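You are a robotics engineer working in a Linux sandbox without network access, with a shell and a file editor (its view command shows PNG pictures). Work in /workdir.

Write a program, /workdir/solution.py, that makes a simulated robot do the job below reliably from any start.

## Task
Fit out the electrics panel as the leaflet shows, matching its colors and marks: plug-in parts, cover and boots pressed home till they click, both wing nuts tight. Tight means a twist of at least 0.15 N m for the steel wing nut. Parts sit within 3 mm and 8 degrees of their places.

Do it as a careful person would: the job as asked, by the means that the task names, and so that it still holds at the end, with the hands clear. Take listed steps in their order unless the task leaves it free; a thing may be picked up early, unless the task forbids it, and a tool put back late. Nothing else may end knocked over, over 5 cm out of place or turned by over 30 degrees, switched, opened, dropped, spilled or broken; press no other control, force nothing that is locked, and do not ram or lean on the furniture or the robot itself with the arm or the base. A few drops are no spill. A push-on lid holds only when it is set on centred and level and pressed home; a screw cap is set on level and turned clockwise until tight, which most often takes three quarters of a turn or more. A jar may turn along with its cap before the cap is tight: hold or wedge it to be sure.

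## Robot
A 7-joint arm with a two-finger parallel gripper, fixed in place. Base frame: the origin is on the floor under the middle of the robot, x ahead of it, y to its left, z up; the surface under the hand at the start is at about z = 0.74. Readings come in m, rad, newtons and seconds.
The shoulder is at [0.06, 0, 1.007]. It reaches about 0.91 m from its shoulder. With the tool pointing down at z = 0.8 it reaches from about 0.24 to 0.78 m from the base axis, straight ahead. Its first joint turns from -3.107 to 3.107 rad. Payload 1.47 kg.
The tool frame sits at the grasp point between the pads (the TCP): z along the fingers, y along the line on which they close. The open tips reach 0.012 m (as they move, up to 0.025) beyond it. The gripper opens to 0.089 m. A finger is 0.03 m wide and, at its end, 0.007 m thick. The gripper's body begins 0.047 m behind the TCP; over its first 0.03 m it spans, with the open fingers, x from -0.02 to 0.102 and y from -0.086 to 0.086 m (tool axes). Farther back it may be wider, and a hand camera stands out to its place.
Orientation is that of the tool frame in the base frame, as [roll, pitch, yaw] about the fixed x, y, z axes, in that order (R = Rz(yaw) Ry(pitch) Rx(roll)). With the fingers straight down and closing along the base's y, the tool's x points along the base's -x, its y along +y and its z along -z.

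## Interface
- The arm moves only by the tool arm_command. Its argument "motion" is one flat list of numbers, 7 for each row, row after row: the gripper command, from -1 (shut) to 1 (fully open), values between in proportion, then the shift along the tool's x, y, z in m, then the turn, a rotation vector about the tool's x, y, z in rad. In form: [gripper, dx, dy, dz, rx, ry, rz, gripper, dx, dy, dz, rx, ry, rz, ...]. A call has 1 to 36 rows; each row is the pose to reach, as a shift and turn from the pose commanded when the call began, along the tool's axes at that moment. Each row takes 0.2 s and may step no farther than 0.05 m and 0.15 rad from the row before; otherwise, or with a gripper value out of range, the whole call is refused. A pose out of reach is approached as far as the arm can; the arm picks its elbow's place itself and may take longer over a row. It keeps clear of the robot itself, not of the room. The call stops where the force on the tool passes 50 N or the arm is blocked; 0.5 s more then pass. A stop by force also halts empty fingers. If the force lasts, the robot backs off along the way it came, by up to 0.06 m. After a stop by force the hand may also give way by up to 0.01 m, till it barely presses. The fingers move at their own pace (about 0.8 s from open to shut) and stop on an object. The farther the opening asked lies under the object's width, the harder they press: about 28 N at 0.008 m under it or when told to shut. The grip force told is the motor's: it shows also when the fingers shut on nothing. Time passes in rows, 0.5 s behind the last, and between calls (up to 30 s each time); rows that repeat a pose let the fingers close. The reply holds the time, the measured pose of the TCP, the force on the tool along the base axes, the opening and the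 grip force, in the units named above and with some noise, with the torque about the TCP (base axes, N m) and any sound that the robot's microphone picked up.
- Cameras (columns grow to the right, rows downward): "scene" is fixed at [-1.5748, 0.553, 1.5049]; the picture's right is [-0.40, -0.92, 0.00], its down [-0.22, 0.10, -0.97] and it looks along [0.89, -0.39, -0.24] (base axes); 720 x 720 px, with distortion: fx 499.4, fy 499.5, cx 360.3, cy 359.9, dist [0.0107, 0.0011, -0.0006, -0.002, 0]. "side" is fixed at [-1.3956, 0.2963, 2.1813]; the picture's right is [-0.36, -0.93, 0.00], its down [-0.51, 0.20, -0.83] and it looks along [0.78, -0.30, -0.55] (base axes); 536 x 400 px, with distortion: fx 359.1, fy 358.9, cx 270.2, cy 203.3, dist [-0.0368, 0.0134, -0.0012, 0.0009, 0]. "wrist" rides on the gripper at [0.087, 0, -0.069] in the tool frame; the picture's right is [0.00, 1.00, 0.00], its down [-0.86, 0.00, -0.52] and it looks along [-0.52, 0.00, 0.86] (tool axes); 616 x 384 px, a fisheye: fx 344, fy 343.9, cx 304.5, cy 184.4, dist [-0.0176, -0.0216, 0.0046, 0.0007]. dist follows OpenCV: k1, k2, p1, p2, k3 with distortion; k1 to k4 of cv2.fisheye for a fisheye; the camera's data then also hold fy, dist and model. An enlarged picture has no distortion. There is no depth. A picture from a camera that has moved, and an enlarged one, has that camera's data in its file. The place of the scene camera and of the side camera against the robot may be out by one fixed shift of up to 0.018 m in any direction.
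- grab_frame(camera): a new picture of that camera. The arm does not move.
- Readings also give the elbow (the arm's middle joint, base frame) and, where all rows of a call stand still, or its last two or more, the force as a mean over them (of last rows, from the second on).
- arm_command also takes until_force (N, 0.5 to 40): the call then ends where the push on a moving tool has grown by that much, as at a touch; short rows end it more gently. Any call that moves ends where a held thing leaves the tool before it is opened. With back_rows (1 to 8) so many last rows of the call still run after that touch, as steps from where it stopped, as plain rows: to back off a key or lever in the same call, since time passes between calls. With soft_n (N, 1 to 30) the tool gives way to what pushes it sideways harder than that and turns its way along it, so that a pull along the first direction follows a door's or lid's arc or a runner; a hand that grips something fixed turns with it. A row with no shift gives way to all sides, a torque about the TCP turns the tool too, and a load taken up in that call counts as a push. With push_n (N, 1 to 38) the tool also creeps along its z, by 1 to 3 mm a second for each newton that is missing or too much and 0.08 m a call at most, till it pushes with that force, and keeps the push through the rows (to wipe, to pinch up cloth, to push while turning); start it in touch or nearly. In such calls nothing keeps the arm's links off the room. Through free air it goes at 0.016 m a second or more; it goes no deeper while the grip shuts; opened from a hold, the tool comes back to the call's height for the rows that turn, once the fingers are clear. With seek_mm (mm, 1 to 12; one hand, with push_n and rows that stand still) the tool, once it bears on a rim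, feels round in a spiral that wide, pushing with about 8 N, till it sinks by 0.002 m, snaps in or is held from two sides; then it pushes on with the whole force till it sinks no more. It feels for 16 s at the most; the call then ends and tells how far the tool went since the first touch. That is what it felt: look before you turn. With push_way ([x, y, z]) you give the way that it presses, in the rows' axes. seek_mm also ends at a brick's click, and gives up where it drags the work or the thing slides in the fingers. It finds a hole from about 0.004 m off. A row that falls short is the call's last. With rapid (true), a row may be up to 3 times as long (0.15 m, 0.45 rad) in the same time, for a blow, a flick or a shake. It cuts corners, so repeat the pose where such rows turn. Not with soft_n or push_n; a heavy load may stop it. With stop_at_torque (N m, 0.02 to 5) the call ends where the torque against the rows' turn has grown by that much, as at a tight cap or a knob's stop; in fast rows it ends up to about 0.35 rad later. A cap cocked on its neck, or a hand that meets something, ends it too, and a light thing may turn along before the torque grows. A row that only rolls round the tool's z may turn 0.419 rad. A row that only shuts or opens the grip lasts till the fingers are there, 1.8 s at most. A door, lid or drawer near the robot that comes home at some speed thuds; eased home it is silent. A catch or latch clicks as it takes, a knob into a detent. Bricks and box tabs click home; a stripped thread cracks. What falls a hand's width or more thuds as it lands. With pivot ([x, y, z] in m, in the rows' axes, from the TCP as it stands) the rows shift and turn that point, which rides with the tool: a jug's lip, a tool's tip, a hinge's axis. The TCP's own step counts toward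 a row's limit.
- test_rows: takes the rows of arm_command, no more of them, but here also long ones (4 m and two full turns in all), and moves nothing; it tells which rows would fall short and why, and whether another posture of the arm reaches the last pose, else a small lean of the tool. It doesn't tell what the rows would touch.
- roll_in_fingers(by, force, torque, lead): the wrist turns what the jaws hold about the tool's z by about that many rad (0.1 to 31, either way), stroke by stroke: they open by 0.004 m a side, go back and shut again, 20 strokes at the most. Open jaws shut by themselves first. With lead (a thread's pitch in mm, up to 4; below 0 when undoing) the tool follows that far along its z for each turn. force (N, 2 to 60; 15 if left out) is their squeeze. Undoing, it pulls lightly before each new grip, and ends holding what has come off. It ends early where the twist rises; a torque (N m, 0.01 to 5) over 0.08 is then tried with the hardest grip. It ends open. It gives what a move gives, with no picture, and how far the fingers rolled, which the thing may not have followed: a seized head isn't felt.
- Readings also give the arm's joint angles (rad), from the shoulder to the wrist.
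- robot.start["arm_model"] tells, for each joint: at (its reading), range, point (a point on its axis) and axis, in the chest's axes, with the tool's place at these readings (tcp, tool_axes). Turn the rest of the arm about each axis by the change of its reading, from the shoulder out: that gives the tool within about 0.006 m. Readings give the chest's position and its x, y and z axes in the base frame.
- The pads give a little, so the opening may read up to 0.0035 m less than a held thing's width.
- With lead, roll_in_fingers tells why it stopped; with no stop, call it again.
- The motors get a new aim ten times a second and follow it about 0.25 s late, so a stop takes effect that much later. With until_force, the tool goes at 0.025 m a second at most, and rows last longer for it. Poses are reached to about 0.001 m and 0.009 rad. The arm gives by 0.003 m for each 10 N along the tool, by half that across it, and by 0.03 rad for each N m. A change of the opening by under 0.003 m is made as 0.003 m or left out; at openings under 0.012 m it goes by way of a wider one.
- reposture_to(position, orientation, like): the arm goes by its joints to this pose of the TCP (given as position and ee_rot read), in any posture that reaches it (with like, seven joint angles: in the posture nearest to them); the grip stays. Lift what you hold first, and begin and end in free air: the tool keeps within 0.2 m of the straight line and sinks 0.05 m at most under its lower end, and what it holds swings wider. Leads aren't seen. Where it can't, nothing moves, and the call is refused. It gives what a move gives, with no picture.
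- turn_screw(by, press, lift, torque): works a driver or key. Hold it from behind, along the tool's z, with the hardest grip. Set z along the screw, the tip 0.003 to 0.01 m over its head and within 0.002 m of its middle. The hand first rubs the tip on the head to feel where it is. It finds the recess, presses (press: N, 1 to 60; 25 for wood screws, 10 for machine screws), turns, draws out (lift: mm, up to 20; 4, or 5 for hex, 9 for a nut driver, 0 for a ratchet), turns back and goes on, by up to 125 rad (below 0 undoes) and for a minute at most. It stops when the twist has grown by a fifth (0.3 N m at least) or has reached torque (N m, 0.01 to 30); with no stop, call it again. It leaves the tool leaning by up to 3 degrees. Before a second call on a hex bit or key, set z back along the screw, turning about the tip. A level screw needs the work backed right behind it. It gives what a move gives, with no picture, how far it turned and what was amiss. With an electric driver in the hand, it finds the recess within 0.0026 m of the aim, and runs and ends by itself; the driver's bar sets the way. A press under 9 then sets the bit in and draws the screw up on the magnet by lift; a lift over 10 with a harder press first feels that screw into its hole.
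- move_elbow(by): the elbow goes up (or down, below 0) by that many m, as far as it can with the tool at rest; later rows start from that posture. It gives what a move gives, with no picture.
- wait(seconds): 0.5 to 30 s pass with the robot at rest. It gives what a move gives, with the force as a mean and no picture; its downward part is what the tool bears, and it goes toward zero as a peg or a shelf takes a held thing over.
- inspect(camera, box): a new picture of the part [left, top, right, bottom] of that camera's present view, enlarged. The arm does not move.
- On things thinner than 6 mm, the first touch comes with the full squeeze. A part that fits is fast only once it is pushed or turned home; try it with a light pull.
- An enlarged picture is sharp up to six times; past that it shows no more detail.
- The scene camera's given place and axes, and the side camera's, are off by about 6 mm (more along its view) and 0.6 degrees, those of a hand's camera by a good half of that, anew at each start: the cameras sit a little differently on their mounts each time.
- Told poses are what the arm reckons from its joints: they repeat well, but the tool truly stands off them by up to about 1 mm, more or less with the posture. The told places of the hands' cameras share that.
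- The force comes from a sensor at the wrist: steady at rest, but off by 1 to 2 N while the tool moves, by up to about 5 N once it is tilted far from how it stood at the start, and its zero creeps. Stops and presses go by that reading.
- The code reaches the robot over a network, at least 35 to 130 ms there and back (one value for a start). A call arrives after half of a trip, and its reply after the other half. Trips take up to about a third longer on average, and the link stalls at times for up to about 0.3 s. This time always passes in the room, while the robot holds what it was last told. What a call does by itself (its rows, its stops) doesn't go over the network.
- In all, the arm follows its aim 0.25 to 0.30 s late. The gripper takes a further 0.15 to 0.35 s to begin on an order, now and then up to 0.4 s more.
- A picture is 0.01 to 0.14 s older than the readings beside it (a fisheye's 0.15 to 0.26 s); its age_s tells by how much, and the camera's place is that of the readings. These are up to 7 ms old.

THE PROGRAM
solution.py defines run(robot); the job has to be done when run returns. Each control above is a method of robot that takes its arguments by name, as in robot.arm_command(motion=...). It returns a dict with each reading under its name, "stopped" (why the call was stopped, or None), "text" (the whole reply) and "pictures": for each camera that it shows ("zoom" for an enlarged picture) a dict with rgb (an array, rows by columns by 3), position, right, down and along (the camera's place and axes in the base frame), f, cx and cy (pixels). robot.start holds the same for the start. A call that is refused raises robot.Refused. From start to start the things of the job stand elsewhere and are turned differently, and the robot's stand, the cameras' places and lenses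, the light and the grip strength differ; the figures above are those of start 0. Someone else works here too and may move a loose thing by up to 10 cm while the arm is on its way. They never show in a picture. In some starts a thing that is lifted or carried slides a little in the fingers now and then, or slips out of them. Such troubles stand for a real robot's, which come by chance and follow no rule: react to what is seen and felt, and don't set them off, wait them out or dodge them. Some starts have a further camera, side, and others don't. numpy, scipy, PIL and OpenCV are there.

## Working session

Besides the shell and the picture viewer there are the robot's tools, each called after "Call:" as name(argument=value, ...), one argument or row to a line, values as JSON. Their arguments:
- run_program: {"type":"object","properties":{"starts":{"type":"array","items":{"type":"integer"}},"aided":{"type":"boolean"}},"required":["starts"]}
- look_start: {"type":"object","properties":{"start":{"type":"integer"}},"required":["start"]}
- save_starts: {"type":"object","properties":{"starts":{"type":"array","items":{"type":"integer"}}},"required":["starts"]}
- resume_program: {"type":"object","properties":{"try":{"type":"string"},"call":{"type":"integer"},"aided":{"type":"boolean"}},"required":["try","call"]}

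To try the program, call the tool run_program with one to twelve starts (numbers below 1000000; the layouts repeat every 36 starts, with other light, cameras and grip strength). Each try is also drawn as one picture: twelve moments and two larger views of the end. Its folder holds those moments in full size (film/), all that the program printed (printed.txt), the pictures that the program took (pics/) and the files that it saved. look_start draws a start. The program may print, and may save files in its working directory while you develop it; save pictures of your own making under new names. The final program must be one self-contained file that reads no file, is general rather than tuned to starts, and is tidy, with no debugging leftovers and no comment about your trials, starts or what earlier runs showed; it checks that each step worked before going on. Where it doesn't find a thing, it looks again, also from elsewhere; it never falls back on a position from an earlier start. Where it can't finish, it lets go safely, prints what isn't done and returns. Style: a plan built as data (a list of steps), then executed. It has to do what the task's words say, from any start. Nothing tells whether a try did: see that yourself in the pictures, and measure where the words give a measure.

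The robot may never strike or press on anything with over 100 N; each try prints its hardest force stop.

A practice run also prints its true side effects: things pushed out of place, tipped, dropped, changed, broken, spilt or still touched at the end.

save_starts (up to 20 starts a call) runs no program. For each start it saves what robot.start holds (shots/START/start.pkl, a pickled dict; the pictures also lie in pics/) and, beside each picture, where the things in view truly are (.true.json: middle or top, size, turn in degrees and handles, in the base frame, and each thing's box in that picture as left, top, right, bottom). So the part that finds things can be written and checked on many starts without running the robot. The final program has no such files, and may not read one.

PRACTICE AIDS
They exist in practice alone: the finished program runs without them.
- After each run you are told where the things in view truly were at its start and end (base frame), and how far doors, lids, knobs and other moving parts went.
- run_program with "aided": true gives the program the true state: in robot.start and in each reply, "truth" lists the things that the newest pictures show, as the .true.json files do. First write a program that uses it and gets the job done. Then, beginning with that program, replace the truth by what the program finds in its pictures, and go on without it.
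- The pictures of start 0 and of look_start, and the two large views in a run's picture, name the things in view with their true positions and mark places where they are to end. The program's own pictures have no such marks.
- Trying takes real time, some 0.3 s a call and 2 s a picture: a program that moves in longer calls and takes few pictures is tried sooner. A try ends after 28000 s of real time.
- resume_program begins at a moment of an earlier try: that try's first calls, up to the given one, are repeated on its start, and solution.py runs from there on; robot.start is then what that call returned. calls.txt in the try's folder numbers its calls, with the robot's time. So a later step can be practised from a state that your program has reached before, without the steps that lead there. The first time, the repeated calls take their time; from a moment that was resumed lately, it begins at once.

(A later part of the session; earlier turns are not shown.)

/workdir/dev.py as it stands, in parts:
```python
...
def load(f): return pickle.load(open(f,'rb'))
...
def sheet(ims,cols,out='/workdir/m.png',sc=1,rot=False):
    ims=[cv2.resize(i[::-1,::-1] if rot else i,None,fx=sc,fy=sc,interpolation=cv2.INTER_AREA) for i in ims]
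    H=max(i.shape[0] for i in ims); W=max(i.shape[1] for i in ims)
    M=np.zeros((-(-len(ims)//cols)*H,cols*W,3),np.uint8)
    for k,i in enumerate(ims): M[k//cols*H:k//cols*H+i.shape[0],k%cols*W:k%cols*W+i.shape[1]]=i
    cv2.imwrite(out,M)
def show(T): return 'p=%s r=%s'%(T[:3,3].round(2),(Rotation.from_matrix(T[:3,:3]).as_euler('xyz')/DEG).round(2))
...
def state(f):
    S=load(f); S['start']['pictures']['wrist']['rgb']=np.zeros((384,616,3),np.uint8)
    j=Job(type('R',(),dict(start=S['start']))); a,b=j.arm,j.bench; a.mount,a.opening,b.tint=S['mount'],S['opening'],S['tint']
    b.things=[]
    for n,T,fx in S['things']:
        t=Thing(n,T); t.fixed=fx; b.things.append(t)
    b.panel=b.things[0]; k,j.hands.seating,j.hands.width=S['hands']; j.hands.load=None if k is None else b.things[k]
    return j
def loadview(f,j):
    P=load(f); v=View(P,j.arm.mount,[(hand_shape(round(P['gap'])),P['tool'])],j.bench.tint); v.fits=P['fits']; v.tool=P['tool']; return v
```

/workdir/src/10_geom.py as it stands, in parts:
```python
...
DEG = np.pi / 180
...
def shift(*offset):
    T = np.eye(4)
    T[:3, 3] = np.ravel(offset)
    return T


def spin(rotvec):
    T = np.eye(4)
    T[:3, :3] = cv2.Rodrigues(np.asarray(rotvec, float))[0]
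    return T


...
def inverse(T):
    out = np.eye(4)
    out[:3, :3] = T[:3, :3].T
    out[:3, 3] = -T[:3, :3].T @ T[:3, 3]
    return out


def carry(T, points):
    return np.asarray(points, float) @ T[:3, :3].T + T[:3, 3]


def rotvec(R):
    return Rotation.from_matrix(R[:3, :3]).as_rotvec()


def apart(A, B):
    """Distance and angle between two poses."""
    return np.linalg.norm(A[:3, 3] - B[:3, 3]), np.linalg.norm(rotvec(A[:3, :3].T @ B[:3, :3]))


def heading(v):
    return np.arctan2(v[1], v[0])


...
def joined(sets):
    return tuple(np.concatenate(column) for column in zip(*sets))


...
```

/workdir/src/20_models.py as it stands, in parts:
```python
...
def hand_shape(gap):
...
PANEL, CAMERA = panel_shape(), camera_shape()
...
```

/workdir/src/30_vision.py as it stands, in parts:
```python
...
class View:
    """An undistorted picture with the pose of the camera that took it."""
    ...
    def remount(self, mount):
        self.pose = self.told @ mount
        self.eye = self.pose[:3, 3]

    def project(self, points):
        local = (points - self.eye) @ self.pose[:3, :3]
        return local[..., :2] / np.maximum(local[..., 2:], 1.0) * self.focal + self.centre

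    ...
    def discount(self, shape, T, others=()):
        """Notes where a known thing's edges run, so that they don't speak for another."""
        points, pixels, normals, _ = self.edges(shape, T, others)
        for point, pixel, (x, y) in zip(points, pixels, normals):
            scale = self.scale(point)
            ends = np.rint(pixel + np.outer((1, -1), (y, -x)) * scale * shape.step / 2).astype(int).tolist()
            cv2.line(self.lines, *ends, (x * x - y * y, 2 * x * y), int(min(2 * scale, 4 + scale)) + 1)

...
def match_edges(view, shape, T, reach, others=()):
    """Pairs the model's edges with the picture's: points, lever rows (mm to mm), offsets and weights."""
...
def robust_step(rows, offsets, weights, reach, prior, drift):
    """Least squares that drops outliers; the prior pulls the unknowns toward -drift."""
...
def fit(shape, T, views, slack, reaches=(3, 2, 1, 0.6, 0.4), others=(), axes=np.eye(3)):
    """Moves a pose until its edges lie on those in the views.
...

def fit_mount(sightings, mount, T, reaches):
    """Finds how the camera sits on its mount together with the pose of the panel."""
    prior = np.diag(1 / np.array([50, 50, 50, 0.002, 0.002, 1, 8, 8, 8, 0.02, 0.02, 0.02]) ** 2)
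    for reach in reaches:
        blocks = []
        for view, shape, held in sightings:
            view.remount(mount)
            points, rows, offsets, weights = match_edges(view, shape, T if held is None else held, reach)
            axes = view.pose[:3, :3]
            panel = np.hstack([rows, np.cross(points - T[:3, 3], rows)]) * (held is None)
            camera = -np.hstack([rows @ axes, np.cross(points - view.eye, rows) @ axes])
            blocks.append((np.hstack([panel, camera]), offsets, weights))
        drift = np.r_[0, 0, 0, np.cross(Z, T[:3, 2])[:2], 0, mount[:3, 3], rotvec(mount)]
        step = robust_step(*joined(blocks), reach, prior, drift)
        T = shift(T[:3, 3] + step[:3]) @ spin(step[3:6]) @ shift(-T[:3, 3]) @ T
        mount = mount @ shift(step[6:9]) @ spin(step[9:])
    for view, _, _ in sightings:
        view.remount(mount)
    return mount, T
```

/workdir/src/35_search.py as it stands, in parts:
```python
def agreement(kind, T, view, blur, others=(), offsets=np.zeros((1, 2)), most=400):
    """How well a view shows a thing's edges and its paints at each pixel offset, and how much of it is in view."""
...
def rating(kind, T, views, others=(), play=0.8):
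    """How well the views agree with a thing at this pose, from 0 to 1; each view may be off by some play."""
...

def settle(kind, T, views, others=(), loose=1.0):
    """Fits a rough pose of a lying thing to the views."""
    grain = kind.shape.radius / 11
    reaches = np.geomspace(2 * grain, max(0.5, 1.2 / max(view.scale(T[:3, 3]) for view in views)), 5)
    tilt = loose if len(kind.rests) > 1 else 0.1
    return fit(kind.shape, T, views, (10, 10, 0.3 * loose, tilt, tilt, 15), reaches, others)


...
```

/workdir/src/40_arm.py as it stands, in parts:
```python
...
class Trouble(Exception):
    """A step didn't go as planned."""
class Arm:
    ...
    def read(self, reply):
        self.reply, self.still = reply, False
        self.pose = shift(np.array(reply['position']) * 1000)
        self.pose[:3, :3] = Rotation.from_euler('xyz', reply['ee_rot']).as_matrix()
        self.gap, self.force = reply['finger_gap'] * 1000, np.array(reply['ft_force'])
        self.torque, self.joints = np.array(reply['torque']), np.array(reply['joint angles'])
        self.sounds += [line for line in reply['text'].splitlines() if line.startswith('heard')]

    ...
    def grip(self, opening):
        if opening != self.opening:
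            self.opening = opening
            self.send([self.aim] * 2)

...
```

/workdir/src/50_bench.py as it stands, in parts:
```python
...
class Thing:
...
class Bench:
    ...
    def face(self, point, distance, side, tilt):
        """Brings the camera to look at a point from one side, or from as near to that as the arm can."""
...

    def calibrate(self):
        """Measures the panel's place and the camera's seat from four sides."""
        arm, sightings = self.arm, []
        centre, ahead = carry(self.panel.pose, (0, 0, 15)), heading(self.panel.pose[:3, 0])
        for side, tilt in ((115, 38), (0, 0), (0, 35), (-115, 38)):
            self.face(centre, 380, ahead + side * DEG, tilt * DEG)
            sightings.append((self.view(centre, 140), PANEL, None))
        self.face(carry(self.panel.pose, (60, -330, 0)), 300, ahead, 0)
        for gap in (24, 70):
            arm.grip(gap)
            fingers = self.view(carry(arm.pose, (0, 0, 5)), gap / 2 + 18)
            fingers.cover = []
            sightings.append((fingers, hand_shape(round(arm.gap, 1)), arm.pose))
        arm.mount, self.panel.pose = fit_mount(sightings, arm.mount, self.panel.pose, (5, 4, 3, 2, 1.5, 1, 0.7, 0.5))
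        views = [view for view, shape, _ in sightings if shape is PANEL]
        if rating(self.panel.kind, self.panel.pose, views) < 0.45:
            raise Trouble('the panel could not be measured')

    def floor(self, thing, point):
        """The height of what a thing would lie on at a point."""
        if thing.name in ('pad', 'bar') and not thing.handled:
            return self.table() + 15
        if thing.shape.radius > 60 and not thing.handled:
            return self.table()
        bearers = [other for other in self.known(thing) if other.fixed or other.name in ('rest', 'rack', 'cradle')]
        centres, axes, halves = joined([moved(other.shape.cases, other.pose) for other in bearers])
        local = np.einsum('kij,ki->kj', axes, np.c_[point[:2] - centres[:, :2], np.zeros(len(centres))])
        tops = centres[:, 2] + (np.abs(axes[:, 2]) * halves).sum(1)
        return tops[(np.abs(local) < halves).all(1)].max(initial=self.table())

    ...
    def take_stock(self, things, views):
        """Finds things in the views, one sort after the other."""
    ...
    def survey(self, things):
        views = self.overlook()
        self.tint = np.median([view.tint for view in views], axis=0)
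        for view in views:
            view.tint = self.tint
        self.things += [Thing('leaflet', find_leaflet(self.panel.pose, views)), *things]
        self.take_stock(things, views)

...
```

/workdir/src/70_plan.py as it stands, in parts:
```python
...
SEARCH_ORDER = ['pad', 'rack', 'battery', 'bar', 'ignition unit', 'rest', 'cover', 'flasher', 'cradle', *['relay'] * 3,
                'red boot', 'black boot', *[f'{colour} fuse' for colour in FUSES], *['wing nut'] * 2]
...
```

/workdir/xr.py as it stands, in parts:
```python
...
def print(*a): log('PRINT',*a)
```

```bash
cd /workdir; cat > t26.py <<'E'
exec(open('dev.py').read())
for r in ('043_start0','043_start9'):
    f=sorted(glob.glob(f'runs/{r}/state*.pkl'),key=lambda s:int(s.split('state')[1][:-4]))[0]
    S=load(f); print(f,'mount',show(S['mount']),'panel',show(S['things'][0][1]),S['tint'])
ims=[cv2.imread(f) for f in sorted(glob.glob('runs/043_start9/v*.jpg'))[:8]]
sheet(ims,4,sc=0.75)
E
python3 t26.py
```

```text
runs/043_start0/state52.pkl mount p=[-0.52  0.78 -3.36] r=[ 0.17  0.23 -0.06] panel p=[391.45 416.   739.23] r=[-0.04 -0.15 44.74] [154.  138.5 119. ]
runs/043_start9/state54.pkl mount p=[-2.14 -1.12  1.82] r=[-0.08  0.18  0.57] panel p=[420.66  14.77 739.64] r=[-0.29 -0.14 -0.1 ] [183.  164.5 128.5]
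```

View /workdir/m.png

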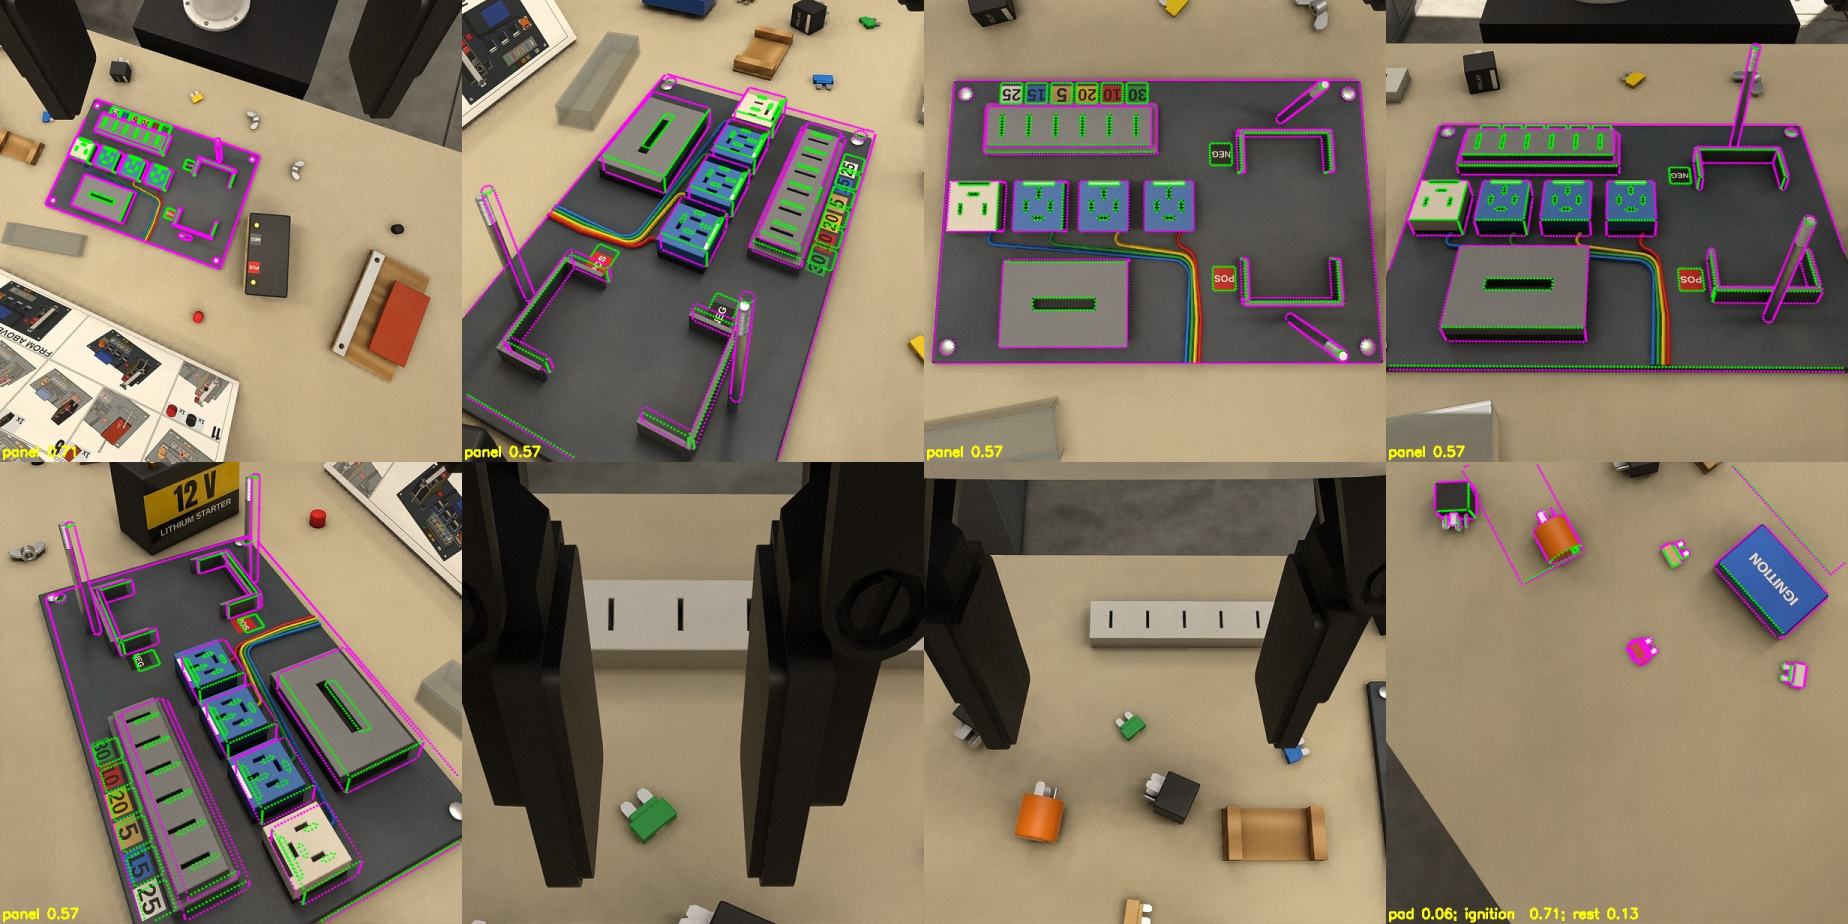

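```bash
cd /workdir
cat > t27.py <<'E'
exec(open('dev.py').read())
import cProfile,pstats,resource
run=sys.argv[1]
f=sorted(glob.glob(f'runs/{run}/state*.pkl'),key=lambda s:int(s.split('state')[1][:-4]))[0]
j=state(f); b=j.bench; old=b.things; b.things=b.things[:2]
print('base MB',resource.getrusage(0).ru_maxrss/1e3)
V=[loadview(g,j) for g in sorted(glob.glob(f'runs/{run}/v*.pkl'))[7:17]]
for v in V: v.discount(PANEL,b.panel.pose)
things=[Thing(n) for n in SEARCH_ORDER]; b.things+=things
t=time.process_time()
if len(sys.argv)>2:
    cProfile.run('b.take_stock(things,V)','p.out'); pstats.Stats('p.out').sort_stats('tottime').print_stats(16)
else: b.take_stock(things,V)
print('cpu',time.process_time()-t,'MB',resource.getrusage(0).ru_maxrss/1e3)
for t in things: print(t.name, None if t.pose is None else min(apart(t.pose,o.pose)[0] for o in old if o.name==t.name and o.pose is not None).round(1),end='; ')
E
python3 t27.py 043_start0 p 2>&1 | cut -c1-150 | grep -v '^$'; nproc; env | grep -i thread
```

```text
base MB 89.068
Thu Dec 31 01:40:48 2026    p.out
         54064314 function calls (54061387 primitive calls) in 49.242 seconds
   Ordered by: internal time
   List reduced from 234 to 16 due to restriction <16>
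   ncalls  tottime  percall  cumtime  percall filename:lineno(function)
   870438    5.725    0.000    5.725    0.000 {method 'reduce' of 'numpy.ufunc' objects}
    98571    4.019    0.000    9.045    0.000 /workdir/src/10_geom.py:200(hides)
   197142    3.515    0.000    3.515    0.000 {method 'reduceat' of 'numpy.ufunc' objects}
    69472    2.157    0.000    2.157    0.000 {remap}
    17120    2.050    0.000    7.889    0.000 /workdir/src/30_vision.py:93(contrast)
   752972    1.617    0.000    1.715    0.000 /workdir/src/10_geom.py:46(carry)
    12365    1.214    0.000   38.171    0.003 /workdir/src/35_search.py:3(agreement)
    29680    1.168    0.000   26.462    0.001 /workdir/src/10_geom.py:213(unhidden)
    17315    1.079    0.000   19.707    0.001 /workdir/src/10_geom.py:230(outline)
   511438    1.079    0.000    3.194    0.000 /workdir/src/10_geom.py:16(unit)
    12322    0.970    0.000    2.915    0.000 /workdir/src/30_vision.py:108(novelty)
    35232    0.940    0.000    1.642    0.000 /workdir/src/35_search.py:15(<genexpr>)
cpu 49.381898626 MB 1118.796
pad 0.0; rack 0.7; battery 0.0; bar 0.0; ignition unit 0.0; rest 0.0; cover 0.0; flasher 0.0; cradle 0.0; relay 0.0; relay 0.0; relay 0.0; red boot 0.
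2
```

```bash
cd /workdir; df -h . | tail -1; du -sh runs; du -sh runs/043_start0 runs/043_start0/pics; ls runs/043_start0/pics | head -12; ls runs/043_start0/pics | wc -l; ls runs/043_start0/v*.jpg | head -5; ls runs/043_start0/v*.jpg | wc -l; head -c 600 runs/043_start0/pics/*zoom.json | head -30; head -20 runs/043_start0/calls.txt | cut -c1-160; cut -d' ' -f2- runs/043_start0/calls.txt | awk '{print $1}' | sort | uniq -c | sort -rn | head
```

```text
/dev/vda        252G  4.2G   77G   6% /
2.6G	runs
410M	runs/043_start0
000_scene.json
000_scene.png
000_side.json
000_side.png
000_wrist.json
000_wrist.png
003_zoom.json
003_zoom.png
007_zoom.json
007_zoom.png
011_zoom.json
011_zoom.png
508
runs/043_start0/v0003.jpg
runs/043_start0/v0006.jpg
runs/043_start0/v0009.jpg
runs/043_start0/v0012.jpg
runs/043_start0/v0015.jpg
251
==> runs/043_start0/pics/003_zoom.json <==
{"position": [0.4884, 0.178, 1.3001], "right": [0.3486, -0.9372, -0.0012], "down": [-0.9193, -0.3422, 0.1941], "along": [-0.1823, -0.0665, -0.981], "f": 448.8, "cx": 305.4, "cy": 372.7, "age_s": 0.216}
==> runs/043_start0/pics/007_zoom.json <==
{"position": [0.1729, 0.5001, 1.0548], "right": [0.3483, 0.9374, -0.0001], "down": [0.6135, -0.2279, 0.7561], "along": [0.7088, -0.2635, -0.6544], "f": 704.9, "cx": 308.8, "cy": 467.8, "age_s": 0.201}
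==> runs/043_start0/pics/011_zoom.json <==
{"position": [0.391, 0.418, 1.1346], "right": [0.7027, -0.7116, 0.0035], "down": [-0.6986, -0.689, 0.1929], "along": [-0.1349, -0.138, -0.9813], "f": 704.2, "cx": 308.5, "cy": 467.8, "age_s": 0.218}
==> runs/043_start0/pics/014_zoom.json <==
{"position": [0.4841, 0.509, 1.1121], "right": [0.7052, -0.7091, 0.0028], "down": [-0.6093, -0.6039, 0.5138], "along": [-0.3627, -0.364, -0.8579], "f": 704.6, "cx": 309.9, "cy": 466.3, "age_s": 0.205}
==> runs/043_start0/pics/018_zoom.json <==
{"position": [0.4416, 0.2784, 1.1043], "right": [-0.9413, -0.3375, 0.0005], "down": [-0.2789, 0.7788, 0.5619], "along": [-0.1899, 0.5288, -0.8272], "f": 704.9, "cx": 309.7, "cy": 468.1, "age_s": 0.199}
==> runs/043_start0/pics/023_zoom.json <==
{"position": [0.6653, 0.2241, 1.0399], "right": [0.7018, -0.7123, 0.0023], "down": [-0.6995, -0.6886, 0.1908], "along": [-0.1343, -0.1355, -0.9816], "f": 982.0, "cx": 311.4, "cy": -56.3, "age_s": 0.216}
==> runs/043_start0/pics/027_zoom.json <==
{"position": [0.6653, 0.2242, 1.0399], "right": [0.7018, -0.7123, 0.0023], "down": [-0.6995, -0.6886, 0.1908], "along": [-0.1343, -0.1355, -0.9816], "f": 524.8, "cx": 310.3, "cy": 156.0, "age_s": 0.19}
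==> runs/043_start0/pics/030_zoom.json <==
{"position": [0.6621, 0.1636, 1.2418], "right": [0.2404, -0.9706, 0.0008], "down": [-0.9684, -0.24, -0.0675], "along": [0.0658, 0.0155, -0.9977], "f": 846.4, "cx": 309.2, "cy": 503.7, "age_s": 0.212}
==> runs/043_start0/pics/034_zoom.json <==
{"position": [0.6152, 0.0204, 1.2596], "right": [0.0354, -0.9993, 0.0011], "down": [-0.9812, -0.0345, 0.1899], "along": [-0.1898, -0.0078, -0.9818], "f": 850.1, "cx": 308.2, "cy": 500.8, "age_s": 0.197}
==> runs/043_start0/pics/037_zoom.json <==
{"position": [0.4605, 0.176, 1.259], "right": [0.3583, -0.9336, -0.0041], "down": [-0.9159, -0.3523, 0.1923], "along": [-0.181, -0.0651, -0.9813], "f": 848.0, "cx": 304.0, "cy": 501.4, "age_s": 0.217}
==> runs/043_start0/pics/041_zoom.json <==
{"position": [0.638, 0.3511, 1.2606], "right": [0.4799, -0.8774, 0.0022], "down": [-0.8616, -0.4707, 0.1899], "along": [-0.1656, -0.0931, -0.9818], "f": 850.1, "cx": 312.8, "cy": 500.0, "age_s": 0.223}
==> runs/043_start0/pics/044_zoom.json <==
{"position": [0.4834, 0.507, 1.2602], "right": [0.7241, -0.6897, 0.0001], "down": [-0.6766, -0.7104, 0.1941], "along": [-0.1339, -0.1406, -0.981], "f": 848.5, "cx": 310.3, "cy": 505.1, "age_s": 0.193}
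==> runs/043_start0/pics/048_zoom.json <==
{"position": [0.3059, 0.3315, 1.2596], "right": [0.7338, -0.6794, -0.0001], "down": [-0.6667, -0.7201, 0.1926], "along": [-0.131, -0.1413, -0.9812], "f": 849.5, "cx": 309.6, "cy": 502.5, "age_s": 0.219}
==> runs/043_start0/pics/051_zoom.json <==
{"position": [0.1512, 0.4877, 1.2592], "right": [0.9556, -0.2948, -0.0013], "down": [-0.2889, -0.9373, 0.1945], "along": [-0.0584, -0.1854, -0.9809], "f": 849.0, "cx": 308.6, "cy": 502.4, "age_s": 0.222}
==> runs/043_start0/pics/055_zoom.json <==
{"position": [0.3278, 0.6634, 1.2602], "right": [0.8988, -0.4384, 0.0028], "down": [-0.4306, -0.8818, 0.1928], "along": [-0.0821, -0.1744, -0.9813], "f": 849.0, "cx": 310.8, "cy": 503.5, "age_s": 0.199}
1 2.9 s reposture_to
2 4.0 s wait
3 4.1 s inspect
4 9.1 s reposture_to
5 10.2 s wait
6 10.3 s inspect
7 13.0 s reposture_to
8 14.1 s wait
9 14.2 s inspect
10 16.0 s reposture_to
11 17.1 s wait
12 17.3 s inspect
13 20.2 s reposture_to
14 21.3 s wait
15 21.4 s inspect
16 25.2 s reposture_to
17 27.3 s arm_command
18 28.4 s wait
19 28.5 s inspect
20 30.2 s arm_command
      2 46.0
      1 997.4
      1 992.6
      1 988.2
      1 983.6
      1 977.1
      1 976.8
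      1 975.5
      1 971.5
      1 971.2
```

```bash
cd /workdir; python3 - <<'E'
def sub(f,a,b,n=1):
    s=open(f).read(); assert a in s,(f,a); open(f,'w').write(s.replace(a,b) if n==0 else s.replace(a,b,n))
v='src/30_vision.py'
sub(v,"stride = int(blur / 1.4) or 1","stride = round(blur / 1.25)")
s=open(v).read(); i=s.index('def fit_mount'); s=s[:i]+'''def fit_mount(sightings, mount, T, reaches):
    """Finds how the camera sits on its mount together with the pose of the panel.

    A sighting is a view, a shape, its pose (None for the panel's) and, if known, where the view itself shows it.
    """
    prior = np.diag(1 / np.array([50, 50, 50, 0.002, 0.002, 1, 8, 8, 8, 0.02, 0.02, 0.02]) ** 2)
    for reach in reaches:
        blocks = []
        for view, shape, held, shown in sightings:
            view.remount(mount)
            pose = T if held is None else held
            near = pose if shown is None else view.pose @ shown
            points, rows, offsets, weights = match_edges(view, shape, near, reach if shown is None else 1.0)
            offsets = offsets + (rows * (points - carry(pose @ inverse(near), points))).sum(1)
            axes = view.pose[:3, :3]
            panel = np.hstack([rows, cross(points - T[:3, 3], rows)]) * (held is None)
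            camera = -np.hstack([rows @ axes, cross(points - view.eye, rows) @ axes])
            blocks.append((np.hstack([panel, camera]), offsets, weights))
        drift = np.r_[0, 0, 0, cross(Z, T[:3, 2])[:2], 0, mount[:3, 3], rotvec(mount)]
        step = robust_step(*joined(blocks), reach, prior, drift)
        T = shift(T[:3, 3] + step[:3]) @ spin(step[3:6]) @ shift(-T[:3, 3]) @ T
        mount = mount @ shift(step[6:9]) @ spin(step[9:])
    for view, *_ in sightings:
        view.remount(mount)
    return mount, T
'''
open(v,'w').write(s)
sub('src/35_search.py','def settle(','''def align(kind, T, view, reach, others=()):
    """Shifts a pose across the line of sight to where a view agrees with it best."""
    middle, steps = carry(T, kind.shape.middle), np.linspace(-reach, reach, 25)
    moves = np.array([(x, y, 0) for x in steps for y in steps]) @ view.pose[:3, :3].T
    edges, colours = agreement(kind, T, view, reach / 16, others, view.project(middle + moves) - view.project(middle), 200)[0]
    return shift(moves[np.argmax(edges * np.sqrt(colours))]) @ T


def settle(''')
b='src/50_bench.py'
s=open(b).read(); i=s.index('    def calibrate'); k=s.index('    def floor(')
s=s[:i]+'''    def calibrate(self):
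        """Measures the panel's place and the camera's seat from four sides."""
        arm, views, fingers = self.arm, [], []
        centre, ahead = carry(self.panel.pose, (0, 0, 15)), heading(self.panel.pose[:3, 0])
        for side, tilt in ((115, 38), (0, 0), (0, 35), (-115, 38)):
            self.face(centre, 380, ahead + side * DEG, tilt * DEG)
            views.append(self.view(centre, 140))
        self.face(carry(self.panel.pose, (60, -330, 0)), 300, ahead, 0)
        for gap in (24, 70):
            arm.grip(gap)
            view = self.view(carry(arm.pose, (0, 0, 5)), gap / 2 + 18)
            view.cover = []
            fingers.append((view, hand_shape(round(arm.gap, 1)), arm.pose, None))
        self.measure(views, fingers)

    def measure(self, views, fingers):
        kind, mount, T = self.panel.kind, self.arm.mount, self.panel.pose
        for _ in range(2):
            shown = [fit(PANEL, align(kind, T, view, 24), [view], (8, 8, 8, 2, 2, 2), (5, 4, 3, 2, 1.5, 1)) for view in views]
            sightings = [(view, PANEL, None, inverse(view.pose) @ pose) for view, pose in zip(views, shown)]
            mount, T = fit_mount(sightings, mount, T, (40, 10, 3))
        mount, T = fit_mount([(view, PANEL, None, None) for view in views] + fingers, mount, T, (3, 2, 1.5, 1, 0.7, 0.5))
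        if min(rating(kind, T, [view]) for view in views) < 0.5:
            raise Trouble('the panel could not be measured')
        self.arm.mount, self.panel.pose = mount, T

'''+s[k:]
open(b,'w').write(s)
E
cat > t28.py <<'E'
exec(open('dev.py').read())
rng=np.random.default_rng(0)
def trial(name,b,P,mount0,T0,n=5):
    out=[]
    for k in range(n):
        b.arm.mount=np.eye(4); b.panel.pose=shift(rng.normal(size=3)*(7,7,2)*(k>0))@T0@spin(rng.normal()*1*DEG*Z*(k>0))
        V=[View(p,np.eye(4),[(hand_shape(round(p['gap'])),p['tool'])]) for p in P]
        for v in V[4:]: v.cover=[]
        F=[(v,hand_shape(round(p['gap'],1)),p['tool'],None) for v,p in zip(V[4:],P[4:])]
        t=time.process_time()
        try: b.measure(V[:4],F)
        except Trouble as e: print('TROUBLE',[rating(b.panel.kind,b.panel.pose,[v]) for v in V[:4]]); continue
        if k==0: M,T=b.arm.mount,b.panel.pose; print(name,show(M),show(T),np.array([rating(b.panel.kind,T,[v]) for v in V[:4]]),'old',np.array(apart(M,mount0)),'%.1fs'%(time.process_time()-t),end=' ')
        else: out.append(max(apart(M,b.arm.mount)[0],apart(T,b.panel.pose)[0]))
    print(np.array(out))
for run in ('043_start9','043_start0'):
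    j=state(sorted(glob.glob(f'runs/{run}/state*.pkl'),key=lambda s:int(s.split('state')[1][:-4]))[0])
    trial(run,j.bench,[load(g) for g in sorted(glob.glob(f'runs/{run}/v*.pkl'))[1:7]],j.arm.mount,j.bench.panel.pose)
for run in sorted(glob.glob('runs/013_*'))[:10]:
    D,b,V,tr=survey(run); trial(run,b,D['log'][1:7],D['mount'],D['panel'],3)
E
python3 t28.py
```

```text
043_start9 p=[-1.45 -1.06  2.09] r=[-0.32 -0.34  0.37] p=[418.84  17.86 739.88] r=[-0.01  0.12 -0.11] [0.79 0.77 0.79 0.81] old [0.74 0.01] 3.4s [0. 0. 0. 0.]
043_start0 p=[-0.51  0.78 -3.36] r=[ 0.17  0.23 -0.06] p=[391.45 416.   739.23] r=[-0.04 -0.15 44.74] [0.77 0.77 0.75 0.78] old [0. 0.] 3.4s [0. 0. 0. 0.]
runs/013_start1 p=[ 0.63  1.66 -1.41] r=[ 0.04  0.15 -0.12] p=[470.91 -32.77 740.21] r=[-0.08 -0.13  0.09] [0.73 0.7  0.72 0.75] old [0.01 0.  ] 3.4s [0. 0.]
runs/013_start10 p=[-0.49  0.38 -6.55] r=[-0.07  0.32 -0.31] p=[426.61 379.41 740.84] r=[-0.07 -0.1  45.24] [0.74 0.73 0.73 0.71] old [0.02 0.  ] 3.4s [0. 0.]
runs/013_start11 p=[-0.72  0.98 -2.73] r=[-0.09 -0.11 -0.43] p=[532.01 344.09 740.35] r=[-0.09 -0.21 45.01] [0.76 0.72 0.75 0.74] old [0.06 0.  ] 3.4s [0.01 0.  ]
runs/013_start16 p=[-0.58  0.68 -0.16] r=[-0.35 -0.34  0.04] p=[355.66 379.9  740.42] r=[-0.07  0.05 44.84] [0.77 0.77 0.77 0.78] old [1.31 0.01] 3.5s [0. 0.]
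runs/013_start23 p=[-3.3  -1.08  7.69] r=[-0.06  0.33  0.34] p=[519.8   18.67 739.06] r=[ 0.11 -0.02  0.02] [0.78 0.77 0.71 0.77] old [0.16 0.  ] 3.5s [0.01 0.  ]
runs/013_start27 p=[ 1.65 -1.63  3.38] r=[-0.23 -0.32  0.56] p=[426.72 379.42 743.01] r=[ 0.26 -0.08 44.31] [0.58 0.75 0.75 0.75] old [3.31 0.01] 3.4s [0.01 0.  ]
runs/013_start28 p=[-0.96 -2.96 -1.98] r=[-0.1  -0.27  0.14] p=[497.32 308.48 738.86] r=[-0.07 -0.07 44.64] [0.78 0.77 0.73 0.74] old [0.01 0.  ] 3.3s [0. 0.]
runs/013_start4 p=[ 2.64  0.99 -3.8 ] r=[-0.08 -0.06  0.08] p=[391.61 415.58 741.08] r=[ 0.02 -0.18 44.6 ] [0.8  0.78 0.7  0.79] old [3.65 0.  ] 3.4s [0. 0.]
runs/013_start5 p=[-2.05 -2.19  6.59] r=[-0.15  0.37 -0.04] p=[498.57 308.25 739.32] r=[-0.35 -0.13 45.36] [0.76 0.76 0.76 0.76] old [0. 0.] 3.5s [0. 0.]
runs/013_start9 p=[-1.31 -0.3   0.34] r=[-0.24 -0.28  0.34] p=[418.7   17.45 740.77] r=[ 0.04  0.1  -0.11] [0.72 0.78 0.76 0.8 ] old [2.21 0.01] 3.7s [0.04 0.  ]
```

```bash
cd /workdir; sed -i 's/for view in views) < 0.5:/for view in views) < 0.55:/' src/50_bench.py; sed -n '1,62p' runs/043_start9/log.txt | cut -c1-90 | sed -n '14,56p'; grep -c REFUSED runs/043_start9/log.txt runs/043_start0/log.txt; grep REFUSED runs/043_start[09]/log.txt | cut -d: -f2 | sort | uniq -c
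```

```text
   REFUSED reposture_to it found no way there; nothing moved
   REFUSED reposture_to it found no way there; nothing moved
   REFUSED reposture_to it found no way there; nothing moved
   #30 t43 rep  p[-157.2 -267.7  432.7] F[-0.4 -0.4  0.1] M[ 0.05 -0.04  0.02] g70.5  
   REFUSED reposture_to it found no way there; nothing moved
   REFUSED reposture_to it found no way there; nothing moved
   REFUSED reposture_to it found no way there; nothing moved
   REFUSED reposture_to it found no way there; nothing moved
   #31 t46 rep  p[-175.  -237.6  425.3] F[-0.1  0.   0.3] M[ 0.01  0.01 -0.01] g70.5  
   #34 t50 rep  p[  75.8 -201.7  425.5] F[ 0.  -0.1  0.2] M[ 0.02  0.03 -0.01] g70.5  
   #37 t53 rep  p[ 72.7  -3.5 425.7] F[-0.3  0.   0.1] M[ 0.01 -0.03  0.  ] g70.5  
   #40 t56 rep  p[-177.5   -5.6  425.4] F[-0.1 -0.3  0.5] M[0.05 0.04 0.01] g70.5  
   #43 t59 rep  p[-164.9  181.9  424.9] F[-0.1  0.   0.2] M[ 0.    0.01 -0.01] g70.5  
   #46 t62 rep  p[ 76.6 195.3 425.9] F[-0.1  0.   0.4] M[ 0.    0.03 -0.01] g70.5  
   #49 t66 rep  p[ 87.1 399.2 425.4] F[0.  0.1 0.4] M[-0.03  0.02 -0.01] g70.5  
   #52 t70 rep  p[-150.4  389.4  425. ] F[0.1 0.  0.4] M[ 0.    0.04 -0.01] g70.5  
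=== snapshot 54 prepared t 101 real 665
    panel p[0. 0. 0.] r[0. 0. 0.]
    leaflet p[326.  28.   0.] r[ 0.  0. -3.]
    pad p[ 82.1 441.7  17.7] r[ 0.3  0.2 -7.6]
    rack p[-148.8 -287.3   -1.6] r[ 0.3  0.1 -0.1]
    battery p[ 54.9 215.1   2.6] r[ 0.3  0.  15.3]
    bar p[ 73.4 375.7  13.3] r[ -0.3  -0.2 172.5]
    ignition unit p[ 148.1 -297.9    6.2] r[ -0.5  -3.7 -87.8]
    rest p[ 79.2 421.2   3. ] r[ 0.2 -0.3 82.5]
    cover p[ 149.1 -123.8   -1.8] r[0.3 0.1 9.8]
    flasher p[  -1.8 -409.5   10.8] r[-91.3   0.1 -98.6]
    cradle p[  25.2 -237.7    2. ] r[ 0.3  0.1 -0.1]
    relay p[-158.9 -126.4    9. ] r[  4.5   2.4 105.4]
    relay p[  -5.1 -322.3   16.7] r[-91.5   0.8 -25.5]
    relay p[ -56.  -465.7    9.8] r[ 127.6  -89.4 -163. ]
    red boot p[179.  150.5  -0.3] r[-0.8 -0.7 -8.1]
    black boot p[-56.4 410.    1.2] r[-0.   0.1  3.7]
    green fuse p[ -64.3 -348.4    2.9] r[ 92.   -0.3 130.6]
    red fuse p[ 128.6 -408.1    0.4] r[91.3 -0.5 -7.9]
    yellow fuse p[-167.    11.9    2. ] r[ 89.9  -0.8 140.6]
    beige fuse p[  82.4 -336.3    2.6] r[92.5  1.  -9.4]
    blue fuse p[ -42.5 -213.2    2.4] r[91.1 -0.6 19.9]
    white fuse p[ 215.3 -330.4    1. ] r[ 90.9  -0.4 130.5]
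    wing nut p[-96.2 215.9   7.8] r[ 91.9  -1.2 178.9]
    wing nut p[-161.8  131.7    5.7] r[90.1  2.4 35.3]
   #55 t163 rep  p[179.5 145.5 304.5] F[ 0.2 -0.1  0.1] M[ 0.    0.02 -0.03] g70.5  
   #56 t166 rep  p[ 184.6 -315.1  186. ] F[-0.1  0.5  0. ] M[-0.06 -0.01  0.01] g70.5  
runs/043_start9/log.txt:100
runs/043_start0/log.txt:6
    106    REFUSED reposture_to it found no way there; nothing moved
```

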